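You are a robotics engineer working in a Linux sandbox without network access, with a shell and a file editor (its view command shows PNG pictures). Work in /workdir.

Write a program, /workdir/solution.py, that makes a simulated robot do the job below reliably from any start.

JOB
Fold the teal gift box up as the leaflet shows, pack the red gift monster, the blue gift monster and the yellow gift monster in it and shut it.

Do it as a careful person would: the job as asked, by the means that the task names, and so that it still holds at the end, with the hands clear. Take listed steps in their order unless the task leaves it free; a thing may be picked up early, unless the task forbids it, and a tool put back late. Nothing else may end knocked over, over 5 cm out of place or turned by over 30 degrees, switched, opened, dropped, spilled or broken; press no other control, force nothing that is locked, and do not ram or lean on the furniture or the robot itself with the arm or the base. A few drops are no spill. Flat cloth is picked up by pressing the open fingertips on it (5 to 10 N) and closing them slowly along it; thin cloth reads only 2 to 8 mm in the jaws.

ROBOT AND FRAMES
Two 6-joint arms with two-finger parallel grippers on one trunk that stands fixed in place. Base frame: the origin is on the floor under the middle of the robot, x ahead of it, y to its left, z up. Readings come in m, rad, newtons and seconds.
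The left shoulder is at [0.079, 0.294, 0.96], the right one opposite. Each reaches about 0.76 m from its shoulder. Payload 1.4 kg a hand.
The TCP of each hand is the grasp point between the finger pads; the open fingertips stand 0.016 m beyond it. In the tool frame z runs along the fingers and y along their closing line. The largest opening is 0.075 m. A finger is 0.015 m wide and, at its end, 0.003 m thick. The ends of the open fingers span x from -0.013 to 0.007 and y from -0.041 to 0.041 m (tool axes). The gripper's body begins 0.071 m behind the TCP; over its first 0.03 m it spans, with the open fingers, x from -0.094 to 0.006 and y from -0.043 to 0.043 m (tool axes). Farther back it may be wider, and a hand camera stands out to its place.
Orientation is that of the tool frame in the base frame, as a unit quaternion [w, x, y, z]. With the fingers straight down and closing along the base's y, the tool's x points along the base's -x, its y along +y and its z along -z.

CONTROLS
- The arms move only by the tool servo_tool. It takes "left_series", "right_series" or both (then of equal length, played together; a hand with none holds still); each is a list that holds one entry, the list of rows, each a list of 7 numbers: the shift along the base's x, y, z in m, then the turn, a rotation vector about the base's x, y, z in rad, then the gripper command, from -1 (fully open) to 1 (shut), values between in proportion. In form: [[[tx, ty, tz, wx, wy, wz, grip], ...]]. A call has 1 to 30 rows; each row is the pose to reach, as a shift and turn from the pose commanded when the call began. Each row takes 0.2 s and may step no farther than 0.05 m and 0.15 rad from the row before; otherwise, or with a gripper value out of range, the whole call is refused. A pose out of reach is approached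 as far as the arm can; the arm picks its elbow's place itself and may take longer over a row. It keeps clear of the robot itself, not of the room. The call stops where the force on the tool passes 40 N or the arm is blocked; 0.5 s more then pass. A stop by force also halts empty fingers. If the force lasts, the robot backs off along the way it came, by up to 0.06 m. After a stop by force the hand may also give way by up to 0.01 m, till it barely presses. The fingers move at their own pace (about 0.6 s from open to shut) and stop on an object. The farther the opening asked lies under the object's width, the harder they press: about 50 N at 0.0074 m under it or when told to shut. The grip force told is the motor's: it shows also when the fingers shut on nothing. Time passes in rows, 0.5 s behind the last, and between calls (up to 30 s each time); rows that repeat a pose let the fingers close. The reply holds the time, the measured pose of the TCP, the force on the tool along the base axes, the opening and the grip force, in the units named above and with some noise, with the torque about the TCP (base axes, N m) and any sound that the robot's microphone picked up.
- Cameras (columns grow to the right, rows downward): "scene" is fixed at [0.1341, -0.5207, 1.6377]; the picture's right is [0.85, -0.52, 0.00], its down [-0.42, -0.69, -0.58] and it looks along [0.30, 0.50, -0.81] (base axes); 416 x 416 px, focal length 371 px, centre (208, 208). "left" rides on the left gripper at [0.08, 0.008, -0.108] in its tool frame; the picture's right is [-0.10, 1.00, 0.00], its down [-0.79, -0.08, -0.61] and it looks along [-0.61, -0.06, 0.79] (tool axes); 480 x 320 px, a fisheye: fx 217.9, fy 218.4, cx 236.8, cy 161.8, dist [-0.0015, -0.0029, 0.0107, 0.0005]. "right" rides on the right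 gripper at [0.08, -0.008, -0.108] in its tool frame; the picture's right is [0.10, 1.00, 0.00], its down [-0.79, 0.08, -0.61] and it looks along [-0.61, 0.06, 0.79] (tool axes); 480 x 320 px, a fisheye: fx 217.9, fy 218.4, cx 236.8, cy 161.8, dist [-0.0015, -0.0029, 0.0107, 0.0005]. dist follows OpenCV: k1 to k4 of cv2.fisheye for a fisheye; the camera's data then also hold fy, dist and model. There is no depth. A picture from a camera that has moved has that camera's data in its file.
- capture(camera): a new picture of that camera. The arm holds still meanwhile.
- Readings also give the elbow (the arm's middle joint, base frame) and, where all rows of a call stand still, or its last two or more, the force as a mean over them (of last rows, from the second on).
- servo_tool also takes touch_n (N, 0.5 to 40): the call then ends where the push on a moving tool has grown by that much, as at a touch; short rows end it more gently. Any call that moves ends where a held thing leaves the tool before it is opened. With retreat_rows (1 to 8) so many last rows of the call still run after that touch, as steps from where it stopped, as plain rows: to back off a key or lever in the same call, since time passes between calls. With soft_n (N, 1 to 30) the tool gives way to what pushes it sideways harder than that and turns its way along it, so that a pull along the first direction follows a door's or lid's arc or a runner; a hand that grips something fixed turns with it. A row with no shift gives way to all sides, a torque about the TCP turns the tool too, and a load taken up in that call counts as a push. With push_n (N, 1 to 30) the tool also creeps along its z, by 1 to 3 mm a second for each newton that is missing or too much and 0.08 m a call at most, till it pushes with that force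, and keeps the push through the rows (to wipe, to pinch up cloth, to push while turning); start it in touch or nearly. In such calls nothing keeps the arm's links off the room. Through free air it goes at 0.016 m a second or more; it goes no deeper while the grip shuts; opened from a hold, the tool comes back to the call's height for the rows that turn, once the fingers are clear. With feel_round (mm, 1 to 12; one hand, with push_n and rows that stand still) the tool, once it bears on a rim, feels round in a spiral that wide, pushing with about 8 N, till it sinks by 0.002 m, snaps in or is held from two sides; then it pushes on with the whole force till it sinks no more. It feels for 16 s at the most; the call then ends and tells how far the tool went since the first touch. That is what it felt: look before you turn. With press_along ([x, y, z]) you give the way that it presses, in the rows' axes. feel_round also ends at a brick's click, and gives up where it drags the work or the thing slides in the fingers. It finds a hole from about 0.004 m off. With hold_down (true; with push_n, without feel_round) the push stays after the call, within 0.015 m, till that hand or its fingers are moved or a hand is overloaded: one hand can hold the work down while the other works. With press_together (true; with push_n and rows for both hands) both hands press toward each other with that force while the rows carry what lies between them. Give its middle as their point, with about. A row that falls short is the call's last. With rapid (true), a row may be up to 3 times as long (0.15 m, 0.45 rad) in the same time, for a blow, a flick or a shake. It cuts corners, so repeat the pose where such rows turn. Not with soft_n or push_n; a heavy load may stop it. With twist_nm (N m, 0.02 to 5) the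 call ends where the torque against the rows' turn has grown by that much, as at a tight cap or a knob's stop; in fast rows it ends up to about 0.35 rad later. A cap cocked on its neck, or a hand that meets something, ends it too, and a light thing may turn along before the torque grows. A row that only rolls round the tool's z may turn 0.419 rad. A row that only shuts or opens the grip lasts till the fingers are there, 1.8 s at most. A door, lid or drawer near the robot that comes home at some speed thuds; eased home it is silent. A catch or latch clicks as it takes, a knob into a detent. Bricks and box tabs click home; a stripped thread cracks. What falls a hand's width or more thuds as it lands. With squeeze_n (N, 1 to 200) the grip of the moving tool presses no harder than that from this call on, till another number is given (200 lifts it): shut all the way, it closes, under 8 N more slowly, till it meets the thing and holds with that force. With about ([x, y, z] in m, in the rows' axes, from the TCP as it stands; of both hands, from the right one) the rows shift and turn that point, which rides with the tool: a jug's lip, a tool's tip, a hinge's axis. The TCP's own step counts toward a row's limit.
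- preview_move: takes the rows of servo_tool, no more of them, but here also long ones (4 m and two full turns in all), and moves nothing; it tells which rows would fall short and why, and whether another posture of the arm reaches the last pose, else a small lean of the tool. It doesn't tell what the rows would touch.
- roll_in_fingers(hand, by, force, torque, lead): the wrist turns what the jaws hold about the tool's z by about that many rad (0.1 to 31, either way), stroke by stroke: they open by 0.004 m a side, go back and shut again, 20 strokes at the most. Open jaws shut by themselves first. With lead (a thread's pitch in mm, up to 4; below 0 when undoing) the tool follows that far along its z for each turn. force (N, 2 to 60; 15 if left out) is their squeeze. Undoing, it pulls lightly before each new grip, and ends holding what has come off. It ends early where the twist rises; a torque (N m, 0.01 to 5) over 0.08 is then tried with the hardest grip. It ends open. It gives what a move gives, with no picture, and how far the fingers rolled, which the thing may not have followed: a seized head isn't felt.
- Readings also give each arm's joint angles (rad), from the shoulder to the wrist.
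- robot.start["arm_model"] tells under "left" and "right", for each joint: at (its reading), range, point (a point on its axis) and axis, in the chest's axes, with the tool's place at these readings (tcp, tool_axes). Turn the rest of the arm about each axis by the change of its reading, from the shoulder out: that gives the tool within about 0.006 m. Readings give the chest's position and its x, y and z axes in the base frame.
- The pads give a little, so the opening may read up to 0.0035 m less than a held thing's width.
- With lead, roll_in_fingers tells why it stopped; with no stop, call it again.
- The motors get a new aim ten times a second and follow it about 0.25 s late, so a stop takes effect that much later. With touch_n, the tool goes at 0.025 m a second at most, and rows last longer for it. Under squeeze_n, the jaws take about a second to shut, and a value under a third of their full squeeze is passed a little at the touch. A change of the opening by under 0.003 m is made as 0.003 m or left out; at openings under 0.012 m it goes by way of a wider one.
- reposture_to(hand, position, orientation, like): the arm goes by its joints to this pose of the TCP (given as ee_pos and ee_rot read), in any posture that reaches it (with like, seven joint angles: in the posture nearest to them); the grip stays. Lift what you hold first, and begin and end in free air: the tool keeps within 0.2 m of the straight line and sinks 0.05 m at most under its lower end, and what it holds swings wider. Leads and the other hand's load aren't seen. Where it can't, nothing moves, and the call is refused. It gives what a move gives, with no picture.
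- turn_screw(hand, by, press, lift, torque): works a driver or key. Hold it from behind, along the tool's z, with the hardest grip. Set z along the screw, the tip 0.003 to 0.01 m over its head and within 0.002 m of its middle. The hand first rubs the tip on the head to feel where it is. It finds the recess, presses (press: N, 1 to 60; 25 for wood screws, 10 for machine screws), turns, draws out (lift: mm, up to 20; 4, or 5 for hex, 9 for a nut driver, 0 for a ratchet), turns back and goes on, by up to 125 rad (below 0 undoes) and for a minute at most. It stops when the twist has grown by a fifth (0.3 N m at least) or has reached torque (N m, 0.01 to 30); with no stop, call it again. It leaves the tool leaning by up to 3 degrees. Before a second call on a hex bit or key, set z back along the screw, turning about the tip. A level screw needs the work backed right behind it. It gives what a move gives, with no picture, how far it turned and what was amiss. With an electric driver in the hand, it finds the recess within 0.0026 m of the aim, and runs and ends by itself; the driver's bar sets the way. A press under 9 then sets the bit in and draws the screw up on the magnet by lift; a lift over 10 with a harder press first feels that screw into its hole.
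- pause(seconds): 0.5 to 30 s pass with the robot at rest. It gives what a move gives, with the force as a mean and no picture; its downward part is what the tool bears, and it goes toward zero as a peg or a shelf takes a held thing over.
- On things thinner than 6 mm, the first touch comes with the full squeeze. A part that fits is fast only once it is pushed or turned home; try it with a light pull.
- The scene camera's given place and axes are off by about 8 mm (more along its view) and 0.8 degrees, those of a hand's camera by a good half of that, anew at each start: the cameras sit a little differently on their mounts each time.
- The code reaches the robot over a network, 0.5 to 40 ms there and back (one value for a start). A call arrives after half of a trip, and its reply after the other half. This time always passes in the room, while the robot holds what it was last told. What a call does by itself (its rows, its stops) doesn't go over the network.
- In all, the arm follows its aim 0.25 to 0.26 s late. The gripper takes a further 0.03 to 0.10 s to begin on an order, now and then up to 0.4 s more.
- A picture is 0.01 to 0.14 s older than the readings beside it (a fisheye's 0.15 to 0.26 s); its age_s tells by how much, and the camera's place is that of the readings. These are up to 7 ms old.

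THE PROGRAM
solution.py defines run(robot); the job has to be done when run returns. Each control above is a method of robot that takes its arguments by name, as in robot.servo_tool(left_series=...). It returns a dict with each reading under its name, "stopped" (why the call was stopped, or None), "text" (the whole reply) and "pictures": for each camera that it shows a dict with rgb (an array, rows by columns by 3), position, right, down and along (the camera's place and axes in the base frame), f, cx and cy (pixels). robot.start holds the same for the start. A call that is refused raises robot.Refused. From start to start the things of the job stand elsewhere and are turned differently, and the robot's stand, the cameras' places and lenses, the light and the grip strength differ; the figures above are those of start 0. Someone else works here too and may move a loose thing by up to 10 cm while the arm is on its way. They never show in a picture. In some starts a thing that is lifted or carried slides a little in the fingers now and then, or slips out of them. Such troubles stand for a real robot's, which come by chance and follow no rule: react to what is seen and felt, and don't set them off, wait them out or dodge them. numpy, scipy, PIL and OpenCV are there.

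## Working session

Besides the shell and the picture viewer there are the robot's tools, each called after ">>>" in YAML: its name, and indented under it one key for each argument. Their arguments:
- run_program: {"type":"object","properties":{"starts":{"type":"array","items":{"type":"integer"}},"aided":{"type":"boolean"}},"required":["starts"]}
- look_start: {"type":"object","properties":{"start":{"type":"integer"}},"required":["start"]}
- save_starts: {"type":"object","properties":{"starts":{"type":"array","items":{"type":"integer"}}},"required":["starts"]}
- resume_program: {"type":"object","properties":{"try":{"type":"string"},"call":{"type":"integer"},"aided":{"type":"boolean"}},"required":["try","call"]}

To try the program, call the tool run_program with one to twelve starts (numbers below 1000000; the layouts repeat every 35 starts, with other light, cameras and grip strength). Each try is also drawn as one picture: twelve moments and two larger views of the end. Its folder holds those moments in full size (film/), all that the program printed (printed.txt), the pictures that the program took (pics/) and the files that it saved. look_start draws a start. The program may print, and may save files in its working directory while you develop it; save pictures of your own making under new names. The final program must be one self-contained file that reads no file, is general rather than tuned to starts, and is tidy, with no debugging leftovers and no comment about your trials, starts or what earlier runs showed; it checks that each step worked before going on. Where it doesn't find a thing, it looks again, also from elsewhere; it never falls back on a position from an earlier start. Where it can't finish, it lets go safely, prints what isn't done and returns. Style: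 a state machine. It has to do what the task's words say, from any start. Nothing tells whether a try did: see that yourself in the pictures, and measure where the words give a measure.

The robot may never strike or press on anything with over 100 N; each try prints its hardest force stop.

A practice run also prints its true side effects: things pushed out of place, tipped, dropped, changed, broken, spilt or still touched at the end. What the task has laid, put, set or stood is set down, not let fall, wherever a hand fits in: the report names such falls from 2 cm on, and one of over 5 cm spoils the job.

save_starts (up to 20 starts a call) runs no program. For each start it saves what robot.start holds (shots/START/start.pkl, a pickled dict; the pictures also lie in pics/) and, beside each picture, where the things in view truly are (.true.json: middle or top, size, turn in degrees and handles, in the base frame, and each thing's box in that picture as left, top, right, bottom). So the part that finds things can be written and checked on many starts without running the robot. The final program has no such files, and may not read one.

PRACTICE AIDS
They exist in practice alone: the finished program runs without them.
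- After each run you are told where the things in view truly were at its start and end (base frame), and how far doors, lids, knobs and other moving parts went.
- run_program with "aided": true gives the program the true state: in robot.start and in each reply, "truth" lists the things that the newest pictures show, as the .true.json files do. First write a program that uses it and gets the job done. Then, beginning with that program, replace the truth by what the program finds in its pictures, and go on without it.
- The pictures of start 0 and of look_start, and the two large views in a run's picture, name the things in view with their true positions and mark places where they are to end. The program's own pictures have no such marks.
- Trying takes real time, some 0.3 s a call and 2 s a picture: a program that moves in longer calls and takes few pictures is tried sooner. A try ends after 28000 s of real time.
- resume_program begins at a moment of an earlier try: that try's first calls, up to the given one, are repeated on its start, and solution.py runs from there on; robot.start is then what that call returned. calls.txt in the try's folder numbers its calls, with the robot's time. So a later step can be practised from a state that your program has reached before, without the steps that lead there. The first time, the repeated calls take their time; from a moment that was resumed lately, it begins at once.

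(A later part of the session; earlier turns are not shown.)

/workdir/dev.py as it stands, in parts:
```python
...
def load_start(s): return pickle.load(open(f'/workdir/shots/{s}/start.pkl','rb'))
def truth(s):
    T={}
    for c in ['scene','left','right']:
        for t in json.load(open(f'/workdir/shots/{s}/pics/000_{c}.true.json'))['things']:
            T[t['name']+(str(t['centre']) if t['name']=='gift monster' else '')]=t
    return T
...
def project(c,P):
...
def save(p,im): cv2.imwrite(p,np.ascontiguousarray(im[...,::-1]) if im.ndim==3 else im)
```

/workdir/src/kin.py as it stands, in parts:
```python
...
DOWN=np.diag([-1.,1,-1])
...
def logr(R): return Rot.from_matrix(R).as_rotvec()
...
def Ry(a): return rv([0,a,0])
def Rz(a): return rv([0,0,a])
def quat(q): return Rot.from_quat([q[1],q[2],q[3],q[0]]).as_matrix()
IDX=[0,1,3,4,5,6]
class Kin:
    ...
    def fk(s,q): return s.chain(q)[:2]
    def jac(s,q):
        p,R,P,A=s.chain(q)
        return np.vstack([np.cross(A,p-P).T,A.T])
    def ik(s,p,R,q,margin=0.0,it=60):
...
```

View /workdir/tmp/a.png

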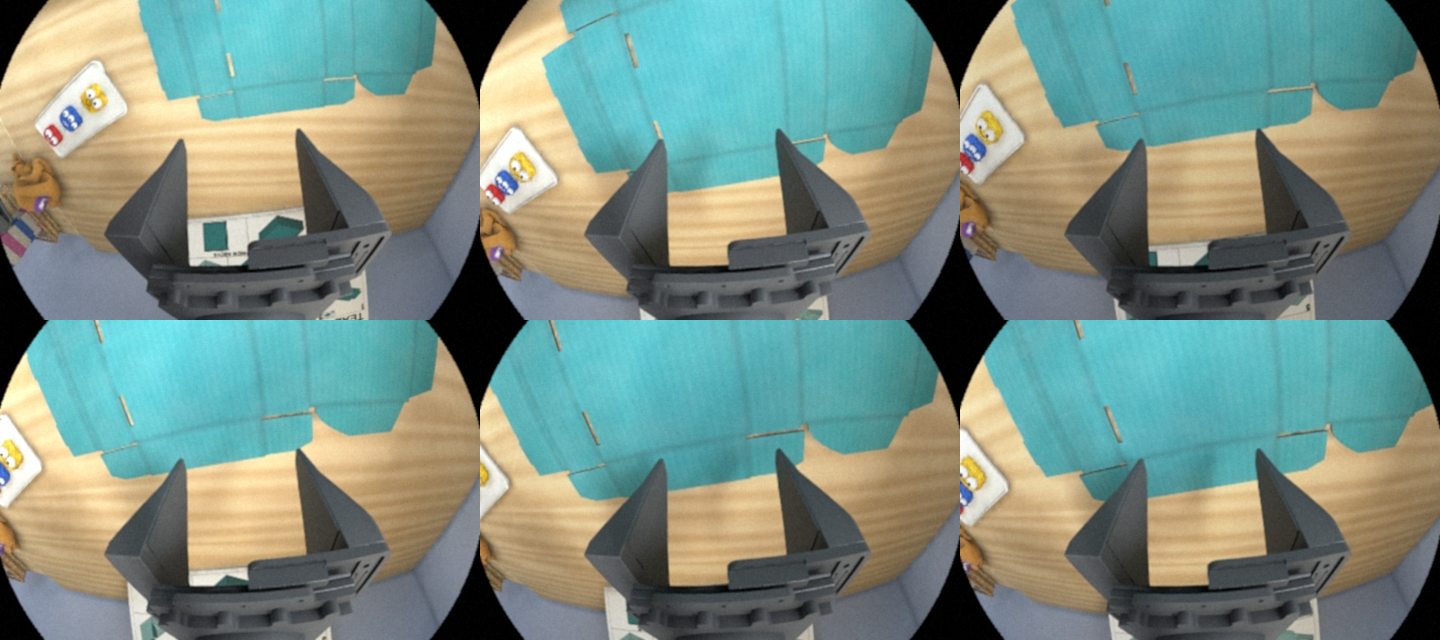

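```bash
cd /workdir; cat > tmp/outline.py <<'E'
import sys; sys.path.insert(0,'/workdir')
from dev import *
res=0.0005
xs=np.arange(-0.16,0.16,res); ys=np.arange(0.32,-0.2,-res)
X,Y=np.meshgrid(xs,ys)
ims=[]
for s in [4,6,7,8,10,11,12,17,18,23,25,27,30,34,3,9,16]:
    T=truth(s); b=T['teal gift box']
    # accurate pose from all pivots
    a=np.radians(b['yaw'])
    fw=np.array(T['teal gift box inner wall']['pivot']); bw=np.array(T['teal gift box back wall']['pivot'])
    a=np.arctan2(*(bw-fw)[[1,0]])-np.pi/2
    R=Rot.from_euler('z',a).as_matrix(); o=np.array(b['centre']); o[2]=0.7425
    P=np.stack([X,Y,0*X],-1)@R.T+o
    c=load_start(s)['pictures']['scene']
    uv=project(c,P).astype(np.float32)
    im=cv2.remap(c['rgb'],uv[...,0],uv[...,1],cv2.INTER_CUBIC).astype(np.float32)
    t=(im[...,1]-im[...,0])/(im[...,1]+im[...,0]+1)
    t=np.clip((t+0.1)/0.35,0,1).astype(np.float32)
    ims.append((t,im))
ref=ims[0][0]; al=[]
Ws=[]
for t,im in ims:
    W=np.eye(2,3,dtype=np.float32)
    for sg in (12,4):
        _,W=cv2.findTransformECC(cv2.GaussianBlur(ref,(0,0),sg),cv2.GaussianBlur(t,(0,0),sg),W,cv2.MOTION_AFFINE,(3,60,1e-5))
    Ws.append(np.vstack([W,[0,0,1]]))
M=np.mean(Ws,0); Mi=np.linalg.inv(M)
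acc=[]
for (t,im),W in zip(ims,Ws):
    w=cv2.warpAffine(im,(W@Mi)[:2],im.shape[1::-1],flags=cv2.INTER_LINEAR+cv2.WARP_INVERSE_MAP)
    acc.append(w/np.median(w[400:600,250:400,1])*140)
A=np.median(acc,0); np.save('tmp/blank.npy',A)
A=np.clip(A,0,255).astype(np.uint8)
A=cv2.resize(A,None,fx=1.5,fy=1.5,interpolation=cv2.INTER_CUBIC)
for x in np.arange(-0.16,0.16,0.02):
    u=int((x+0.16)/res*1.5); cv2.line(A,(u,0),(u,10),(0,0,0)); cv2.putText(A,f'{x*1000:.0f}',(u-10,22),0,0.35,(0,0,0))
for y in np.arange(-0.2,0.32,0.02):
    v=int((0.32-y)/res*1.5); cv2.line(A,(0,v),(10,v),(0,0,0)); cv2.putText(A,f'{y*1000:.0f}',(12,v+4),0,0.35,(0,0,0))
save('tmp/a.png',A)
E
python3 tmp/outline.py
```

```text
Traceback (most recent call last):
  File "/workdir/tmp/outline.py", line 11, in <module>
    fw=np.array(T['teal gift box inner wall']['pivot']); bw=np.array(T['teal gift box back wall']['pivot'])
                ~^^^^^^^^^^^^^^^^^^^^^^^^^^^^
KeyError: 'teal gift box inner wall'
```

View /workdir/tmp/a.png

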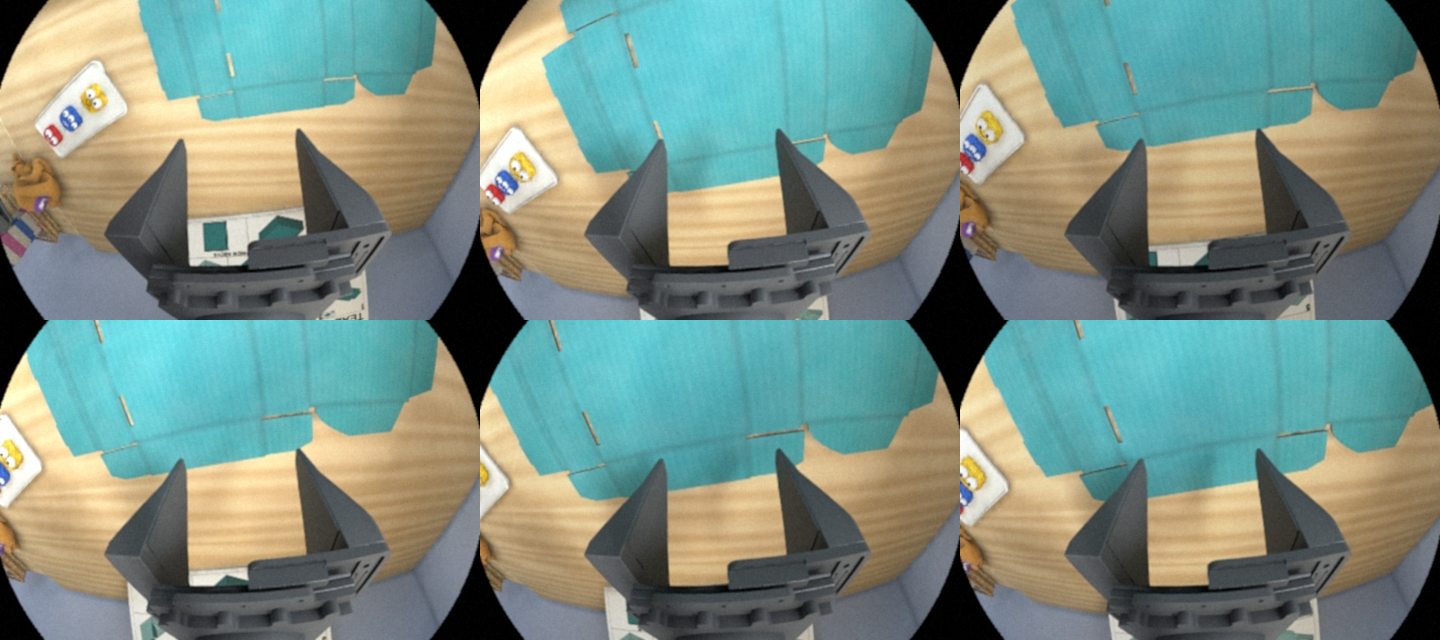

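```bash
cd /workdir; sed -i "/fw=np.array/d;/a=np.arctan2/d" tmp/outline.py; python3 tmp/outline.py
```

```text
(no output)
```

View /workdir/tmp/a.png

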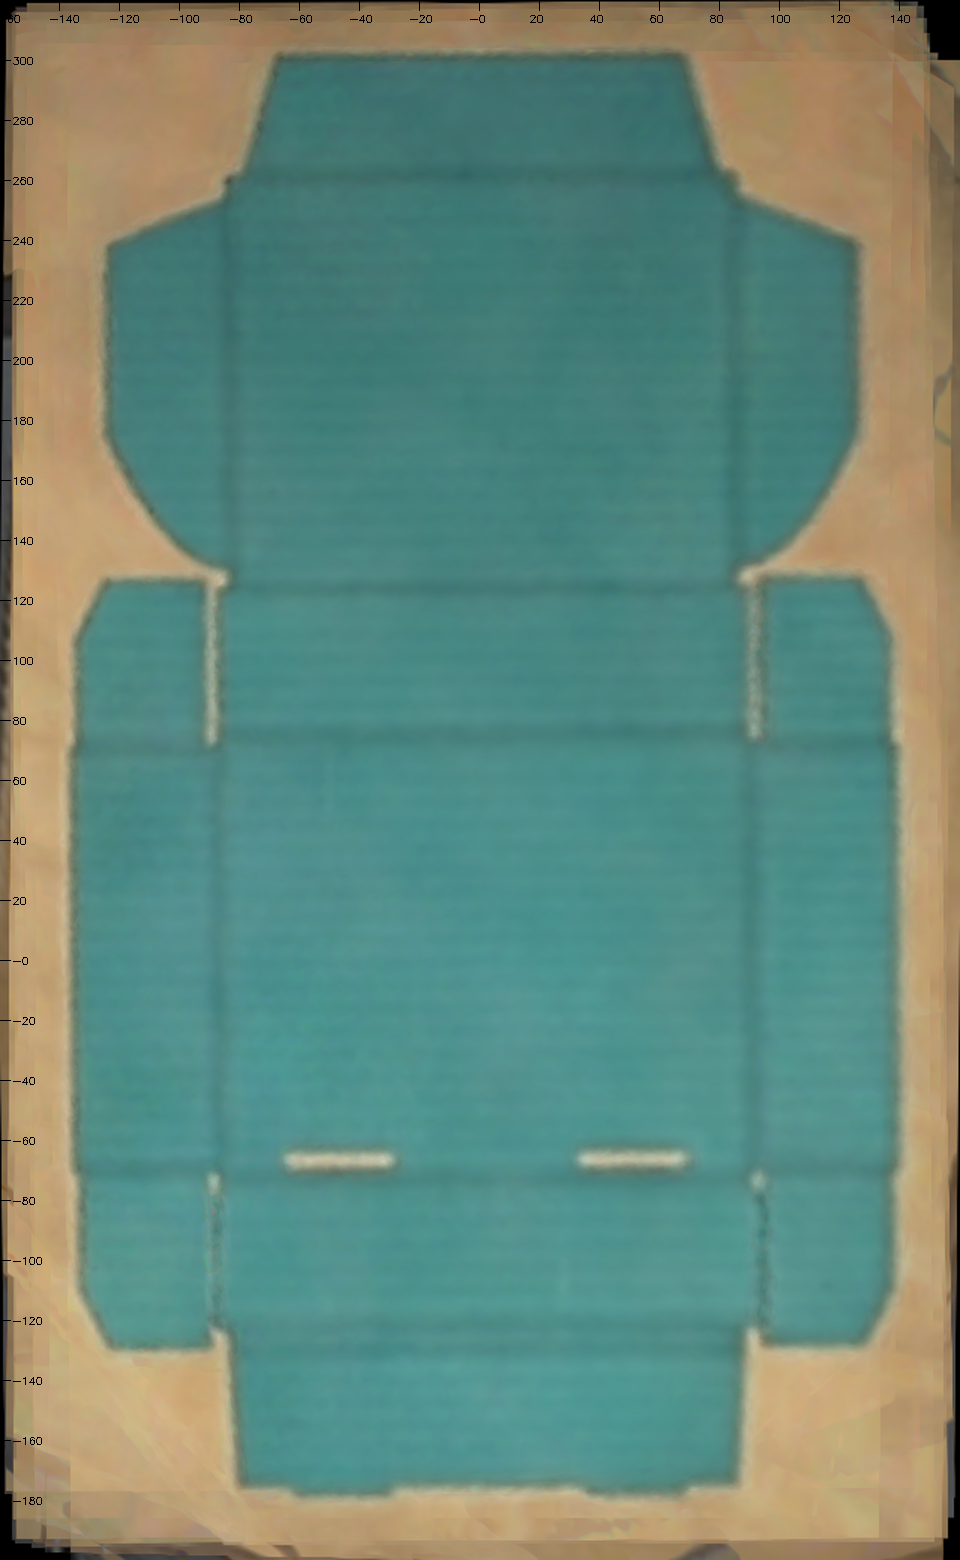

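```bash
cd /workdir; cat > src/exp2.py <<'E'
import pickle
def run(robot):
    s=robot.start
    rng=np.random.default_rng(1)
    K={h:Kin(s['arm_model'][h],s['chest position']) for h in ('left','right')}
    st={h:[np.array(s[h+'_ee_pos']),quat(s[h+'_ee_rot']),-1,np.array(s[h+'_joint angles'])[IDX]] for h in ('left','right')}
    log=[]; last=[s]
    def goq(h,q,g=None,step=1.0):
        p0,R0,g0,q0=st[h]; g=g0 if g is None else g
        n=1
        while True:
            F=[K[h].fk(q0+(q-q0)*(i+1)/n) for i in range(n)]
            G=[(p0,R0)]+F
            if all(np.linalg.norm(a[0]-b[0])<0.04*step and np.linalg.norm(logr(a[1]@b[1].T))<0.13*step for a,b in zip(G,G[1:])): break
            n+=1
        for i in range(0,n,28):
            p0,R0=st[h][:2]
            rows=[[*(p-p0),*logr(R@R0.T),g] for p,R in F[i:i+28]]
            r=robot.servo_tool(**{h+'_series':[[[float(x) for x in w] for w in rows]]})
            st[h]=[*F[i:i+28][-1],g,q]
            odd=[(k,r[k]) for k in r if k.startswith(h+' hand')]
            if r['stopped'] or odd: print(r['stopped'],odd)
        last[0]=r
        log.append(dict(kind='move',h=h,q0=q0,q=q,r={k:v for k,v in r.items() if k!='pictures'}))
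    def go(h,p,R,g=None):
        q,e=K[h].ik(np.array(p),R,st[h][3],0.05)
        if e>1e-3: return False
        goq(h,q,g); return True
    def cap(c):
        r=robot.capture(camera=c)
        log.append(dict(kind='pic',h=c,pic=r['pictures'][c],r={k:v for k,v in last[0].items() if k!='pictures'},truth=r.get('truth')))
    box=[t for t in s['truth'] if t['name']=='teal gift box'][0]
    c=np.array(box['centre'])
    go('left',[0.33,0.42,0.95],DOWN); go('right',[0.33,-0.42,0.95],DOWN)
    for h,sg in (('left',1),('right',-1)):
        n=0
        while n<14:
            az=rng.uniform(-1.6,0.3)*sg; tilt=rng.uniform(0,0.8); roll=rng.uniform(-1.2,1.2)
            R=Rz(az)@Ry(-tilt)@DOWN@Rz(roll)
            d=rng.uniform(0.08,0.2)
            p=c+np.r_[rng.uniform(-0.04,0.04,2),0]-R[:,2]*d-R[:,0]*0.05
            if p[2]<0.83: continue
            if go(h,p,R):
                cap(h); n+=1
                for k in range(2):
                    goq(h,np.clip(st[h][3]+rng.uniform(-0.06,0.06,6)*[1,0.7,0.7,1,1,1],K[h].lim[:,0]+0.04,K[h].lim[:,1]-0.04))
        go(h,[0.33,0.42*sg,0.95],DOWN)
    # fingers of the left hand seen by the right
    go('left',[0.42,0.10,0.92],Rz(0.0)@DOWN)
    go('right',[0.40,-0.08,0.92],Rz(1.2)@Ry(-0.9)@DOWN); cap('right')
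    go('left',[0.42,0.10,0.92],Rz(-0.8)@DOWN); cap('right')
    go('left',[0.42,0.10,0.92],Rz(-1.6)@DOWN); cap('right')
    go('left',[0.42,0.10,0.92],Rz(-1.6)@DOWN,1); goq('left',st['left'][3]);cap('right'); cap('left')
    go('left',[0.42,0.10,0.92],Rz(-1.6)@DOWN,0); goq('left',st['left'][3]); cap('left')
    cap('scene')
    pickle.dump((s,log),open('log.pkl','wb'))
E
cat src/kin.py src/exp2.py > solution.py
```

```text
(no output)
```

>>> run_program:
  starts: [13,11]
  aided: true

```text
start 13: the program ran to its end; ended at 141 s after 131 calls; force stops 0; side effects: none; picture: runs/005_start13/film.png
truly, at the start (base frame, m): teal gift box middle [0.441, 0.059, 0.741], turned -70.0 degrees; gift monster middle [0.573, -0.158, 0.76], turned -166.0 degrees; teal gift box inside top [0.442, 0.059, 0.743], turned -70.0 degrees; gift monster middle [0.593, -0.237, 0.759], turned -166.0 degrees; gift monster middle [0.613, -0.314, 0.76], turned -166.0 degrees; teal gift box inner wall middle [0.296, 0.005, 0.741], turned to -0.0 degrees (shut 90.0, open 0.0); teal gift box wall top middle [0.322, 0.015, 0.741], turned to -0.0 degrees (shut 90.0, open 0.0); teal gift box left front ear middle [0.308, 0.131, 0.741], turned to -0.0 degrees (shut 90.0, open 0.0); teal gift box front wall middle [0.348, 0.025, 0.741], turned to -0.0 degrees (shut 90.0, open 0.0); teal gift box right front ear middle [0.386, -0.082, 0.741], turned to -0.0 degrees (shut 90.0, open 0.0); teal gift box left side middle [0.401, 0.165, 0.741], turned to 0.0 degrees (shut 90.0, open 0.0); teal gift box right side middle [0.48, -0.048, 0.741], turned to 0.0 degrees (shut 90.0, open 0.0); gift tray middle [0.593, -0.236, 0.745], turned -166.0 degrees; teal gift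 box left back ear middle [0.494, 0.199, 0.741], turned to 0.0 degrees (shut 90.0, open 0.0); teal gift box back wall middle [0.533, 0.093, 0.741], turned to -0.0 degrees (shut 90.0, open 0.0); teal gift box right back ear middle [0.572, -0.014, 0.741], turned to 0.0 degrees (shut 90.0, open 0.0)
truly, at the end (base frame, m): teal gift box middle [0.441, 0.059, 0.741], turned -70.0 degrees; gift monster middle [0.573, -0.158, 0.76], turned -166.0 degrees; teal gift box inside top [0.442, 0.059, 0.743], turned -70.0 degrees; gift monster middle [0.593, -0.237, 0.759], turned -166.0 degrees; gift monster middle [0.613, -0.314, 0.76], turned -166.0 degrees; teal gift box right front ear middle [0.386, -0.082, 0.741], turned to -0.0 degrees (shut 90.0, open 0.0); teal gift box left side middle [0.401, 0.165, 0.741], turned to 0.0 degrees (shut 90.0, open 0.0); teal gift box right side middle [0.48, -0.048, 0.741], turned to 0.0 degrees (shut 90.0, open 0.0); teal gift box front wall middle [0.348, 0.025, 0.741], turned to -0.0 degrees (shut 90.0, open 0.0); teal gift box left front ear middle [0.308, 0.131, 0.741], turned to -0.0 degrees (shut 90.0, open 0.0); teal gift box back wall middle [0.533, 0.093, 0.741], turned to -0.0 degrees (shut 90.0, open 0.0); teal gift box left back ear middle [0.494, 0.199, 0.741], turned to 0.0 degrees (shut 90.0, open 0.0); teal gift box wall top middle [0.322, 0.015, 0.741], turned to -0.0 degrees (shut 90.0, open 0.0); teal gift box inner wall middle [0.296, 0.005, 0.741], turned to -0.0 degrees (shut 90.0, open 0.0); teal gift box right back ear middle [0.572, -0.014, 0.741], turned to 0.0 degrees (shut 90.0, open 0.0); teal gift box lid middle [0.621, 0.125, 0.741], turned to 0.0 degrees (shut 90.0, open 0.0)
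truly, parts that move: teal gift box inner wall turns from 90 (shut) to 0 (open) degrees: -0 at the start, -0 to -0 on the way, -0 at the end; teal gift box wall top turns from 90 (shut) to 0 (open) degrees: -0 at the start, -0 to -0 on the way, -0 at the end; teal gift box left front ear turns from 90 (shut) to 0 (open) degrees: -0 at the start, -0 to -0 on the way, -0 at the end; teal gift box front wall turns from 90 (shut) to 0 (open) degrees: -0 at the start, -0 to -0 on the way, -0 at the end; teal gift box right front ear turns from 90 (shut) to 0 (open) degrees: -0 at the start, -0 to -0 on the way, -0 at the end; teal gift box left side turns from 90 (shut) to 0 (open) degrees: 0 at the start, 0 to 0 on the way, 0 at the end; teal gift box right side turns from 90 (shut) to 0 (open) degrees: 0 at the start, 0 to 0 on the way, 0 at the end; teal gift box left back ear turns from 90 (shut) to 0 (open) degrees: 0 at the start, 0 to 0 on the way, 0 at the end

start 11: the program ran to its end; ended at 136 s after 131 calls; force stops 0; side effects: none; picture: runs/005_start11/film.png
truly, at the start (base frame, m): teal gift box middle [0.39, 0.139, 0.741], turned -80.0 degrees; gift monster middle [0.472, -0.268, 0.76], turned 26.0 degrees; teal gift box inside top [0.392, 0.139, 0.743], turned -80.0 degrees; gift monster middle [0.436, -0.195, 0.759], turned 26.0 degrees; gift monster middle [0.4, -0.124, 0.76], turned 26.0 degrees; gift tray middle [0.436, -0.196, 0.745], turned 26.0 degrees; teal gift box inner wall middle [0.239, 0.111, 0.741], turned to -0.0 degrees (shut 90.0, open 0.0); teal gift box wall top middle [0.266, 0.116, 0.741], turned to -0.0 degrees (shut 90.0, open 0.0); teal gift box front wall middle [0.293, 0.121, 0.741],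 turned to -0.0 degrees (shut 90.0, open 0.0); teal gift box right front ear middle [0.312, 0.009, 0.741], turned to -0.0 degrees (shut 90.0, open 0.0); teal gift box left front ear middle [0.272, 0.233, 0.741], turned to -0.0 degrees (shut 90.0, open 0.0); teal gift box right side middle [0.411, 0.027, 0.741], turned to 0.0 degrees (shut 90.0, open 0.0); teal gift box left side middle [0.37, 0.251, 0.741], turned to 0.0 degrees (shut 90.0, open 0.0); teal gift box right back ear middle [0.507, 0.045, 0.741], turned to 0.0 degrees (shut 90.0, open 0.0); teal gift box back wall middle [0.487, 0.157, 0.741], turned to -0.0 degrees (shut 90.0, open 0.0); teal gift box left back ear middle [0.467, 0.268, 0.741], turned to 0.0 degrees (shut 90.0, open 0.0)
truly, at the end (base frame, m): teal gift box middle [0.39, 0.139, 0.741], turned -80.0 degrees; gift monster middle [0.472, -0.268, 0.76], turned 26.0 degrees; teal gift box inside top [0.392, 0.139, 0.743], turned -80.0 degrees; gift monster middle [0.436, -0.195, 0.759], turned 26.0 degrees; gift monster middle [0.4, -0.124, 0.76], turned 26.0 degrees; teal gift box right side middle [0.411, 0.027, 0.741], turned to 0.0 degrees (shut 90.0, open 0.0); teal gift box back wall middle [0.487, 0.157, 0.741], turned to -0.0 degrees (shut 90.0, open 0.0); teal gift box right back ear middle [0.507, 0.045, 0.741], turned to 0.0 degrees (shut 90.0, open 0.0); gift tray middle [0.436, -0.196, 0.745], turned 26.0 degrees; teal gift box front wall middle [0.293, 0.121, 0.741], turned to -0.0 degrees (shut 90.0, open 0.0); teal gift box right front ear middle [0.312, 0.009, 0.741], turned to -0.0 degrees (shut 90.0, open 0.0); teal gift box wall top middle [0.266, 0.116, 0.741], turned to -0.0 degrees (shut 90.0, open 0.0); teal gift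 box left side middle [0.37, 0.251, 0.741], turned to 0.0 degrees (shut 90.0, open 0.0); teal gift box left back ear middle [0.467, 0.268, 0.741], turned to 0.0 degrees (shut 90.0, open 0.0); teal gift box inner wall middle [0.239, 0.111, 0.741], turned to -0.0 degrees (shut 90.0, open 0.0); teal gift box lid middle [0.579, 0.173, 0.741], turned to 0.0 degrees (shut 90.0, open 0.0)
truly, parts that move: teal gift box inner wall turns from 90 (shut) to 0 (open) degrees: -0 at the start, -0 to -0 on the way, -0 at the end; teal gift box wall top turns from 90 (shut) to 0 (open) degrees: -0 at the start, -0 to -0 on the way, -0 at the end; teal gift box front wall turns from 90 (shut) to 0 (open) degrees: -0 at the start, -0 to -0 on the way, -0 at the end; teal gift box right front ear turns from 90 (shut) to 0 (open) degrees: -0 at the start, -0 to -0 on the way, -0 at the end; teal gift box left front ear turns from 90 (shut) to 0 (open) degrees: -0 at the start, -0 to -0 on the way, -0 at the end; teal gift box right side turns from 90 (shut) to 0 (open) degrees: 0 at the start, 0 to 0 on the way, 0 at the end; teal gift box left side turns from 90 (shut) to 0 (open) degrees: 0 at the start, 0 to 0 on the way, 0 at the end; teal gift box right back ear turns from 90 (shut) to 0 (open) degrees: 0 at the start, 0 to 0 on the way, 0 at the end
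```

```bash
cd /workdir; ls runs runs/*start13; cat runs/*start1[13]/printed.txt
```

```text
runs:
003_start26
004_start25
005_start11
005_start13

runs/005_start13:
calls.txt
film
film.png
log.pkl
pics
printed.txt
solution.py
```

```bash
cd /workdir; python3 - <<'E'
from dev import *
s,log=pickle.load(open('runs/005_start13/log.pkl','rb'))
P=[l for l in log if l['kind']=='pic']
ims=[cv2.resize(l['pic']['rgb'],None,fx=1.8,fy=1.8,interpolation=cv2.INTER_CUBIC) for l in P[-7:-1]]
save('tmp/a.png',np.vstack([np.hstack(ims[i*2:i*2+2]) for i in range(3)]))
import sys; sys.path.insert(0,'src')
from kin import *
for run in ('005_start13','005_start11'):
  s,log=pickle.load(open(f'runs/{run}/log.pkl','rb'))
  for h in ('left','right'):
    K=Kin(s['arm_model'][h],s['chest position'])
    M=[l for l in log if l['kind']=='move' and l['h']==h]
    dq=np.array([l['q']-l['q0'] for l in M]); e=np.array([np.array(l['r'][h+'_joint angles'])[IDX]-l['q'] for l in M])
    tau=np.array([K.jac(np.array(l['r'][h+'_joint angles'])[IDX]).T@np.r_[l['r'][h+'_wrist_force'],l['r'][h+'_wrist_torque']] for l in M])
    print(run,h)
    for j in range(6):
        m=np.abs(dq[:,j])>0.07
        A=np.c_[np.sign(dq[m,j]),np.ones(m.sum())]; c=np.linalg.lstsq(A,e[m,j],rcond=None)[0]
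        k=np.polyfit(e[:,j],tau[:,j],1)
        print(j,c,'res',np.std(A@c-e[m,j]).round(4),'Kp',k,np.std(np.polyval(k,e[:,j])-tau[:,j]).round(3))
    print('fk vs read',np.abs([K.fk(np.array(l['r'][h+'_joint angles'])[IDX])[0]-l['r'][h+'_ee_pos'] for l in M]).max(0))
E
```

```text
005_start13 left
0 [-0.007   0.0023] res 0.0033 Kp [8.3034 0.0386] 0.262
1 [-0.0296  0.002 ] res 0.0054 Kp [-6.0053  0.156 ] 0.394
2 [-0.0206 -0.    ] res 0.0054 Kp [32.7622 -0.1361] 0.561
3 [-0.035   0.0081] res 0.0107 Kp [-12.1455  -0.0564] 0.61
4 [-0.0224 -0.0015] res 0.007 Kp [1.8342 0.0015] 0.106
5 [-0.0358  0.0013] res 0.0071 Kp [0.269  0.0156] 0.088
fk vs read [0.0005 0.0007 0.0007]
005_start13 right
0 [-0.0031  0.0019] res 0.0041 Kp [2.8678 0.0013] 0.283
1 [-0.0273  0.0028] res 0.0085 Kp [-13.0522   0.2801] 0.522
2 [-0.0215  0.0019] res 0.0098 Kp [36.2445  0.1776] 0.685
3 [-0.0357  0.0039] res 0.0138 Kp [-14.5307   0.1818] 0.664
4 [-0.0268 -0.    ] res 0.0109 Kp [1.1728 0.0088] 0.093
5 [-0.0316  0.0012] res 0.0094 Kp [ 1.4411 -0.0013] 0.089
fk vs read [0.0007 0.0005 0.0007]
005_start11 left
0 [-0.004   0.0008] res 0.0023 Kp [ 4.0896 -0.0315] 0.209
1 [-0.0249 -0.0014] res 0.0064 Kp [-5.5621  0.0934] 0.358
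2 [-0.0205  0.0055] res 0.0076 Kp [38.8777 -0.0899] 0.38
3 [-0.0388  0.0045] res 0.0128 Kp [-7.6789 -0.0098] 0.469
4 [-0.0255  0.0009] res 0.0067 Kp [2.1562 0.024 ] 0.087
5 [-0.0271 -0.0007] res 0.0073 Kp [ 0.2352 -0.0081] 0.059
fk vs read [0.0008 0.0006 0.0009]
005_start11 right
0 [-0.0042  0.0001] res 0.0035 Kp [ 4.1381 -0.0488] 0.357
1 [-0.0305  0.0002] res 0.0053 Kp [-7.6197  0.1328] 0.536
2 [-0.0191  0.0054] res 0.0097 Kp [42.0899 -0.0382] 0.541
3 [-0.0389 -0.0007] res 0.0108 Kp [-9.4588  0.0655] 0.685
4 [-0.0298 -0.0015] res 0.0081 Kp [1.029  0.0085] 0.113
5 [-0.031   0.0006] res 0.0084 Kp [ 0.7048 -0.0109] 0.075
fk vs read [0.0007 0.0007 0.001 ]
```

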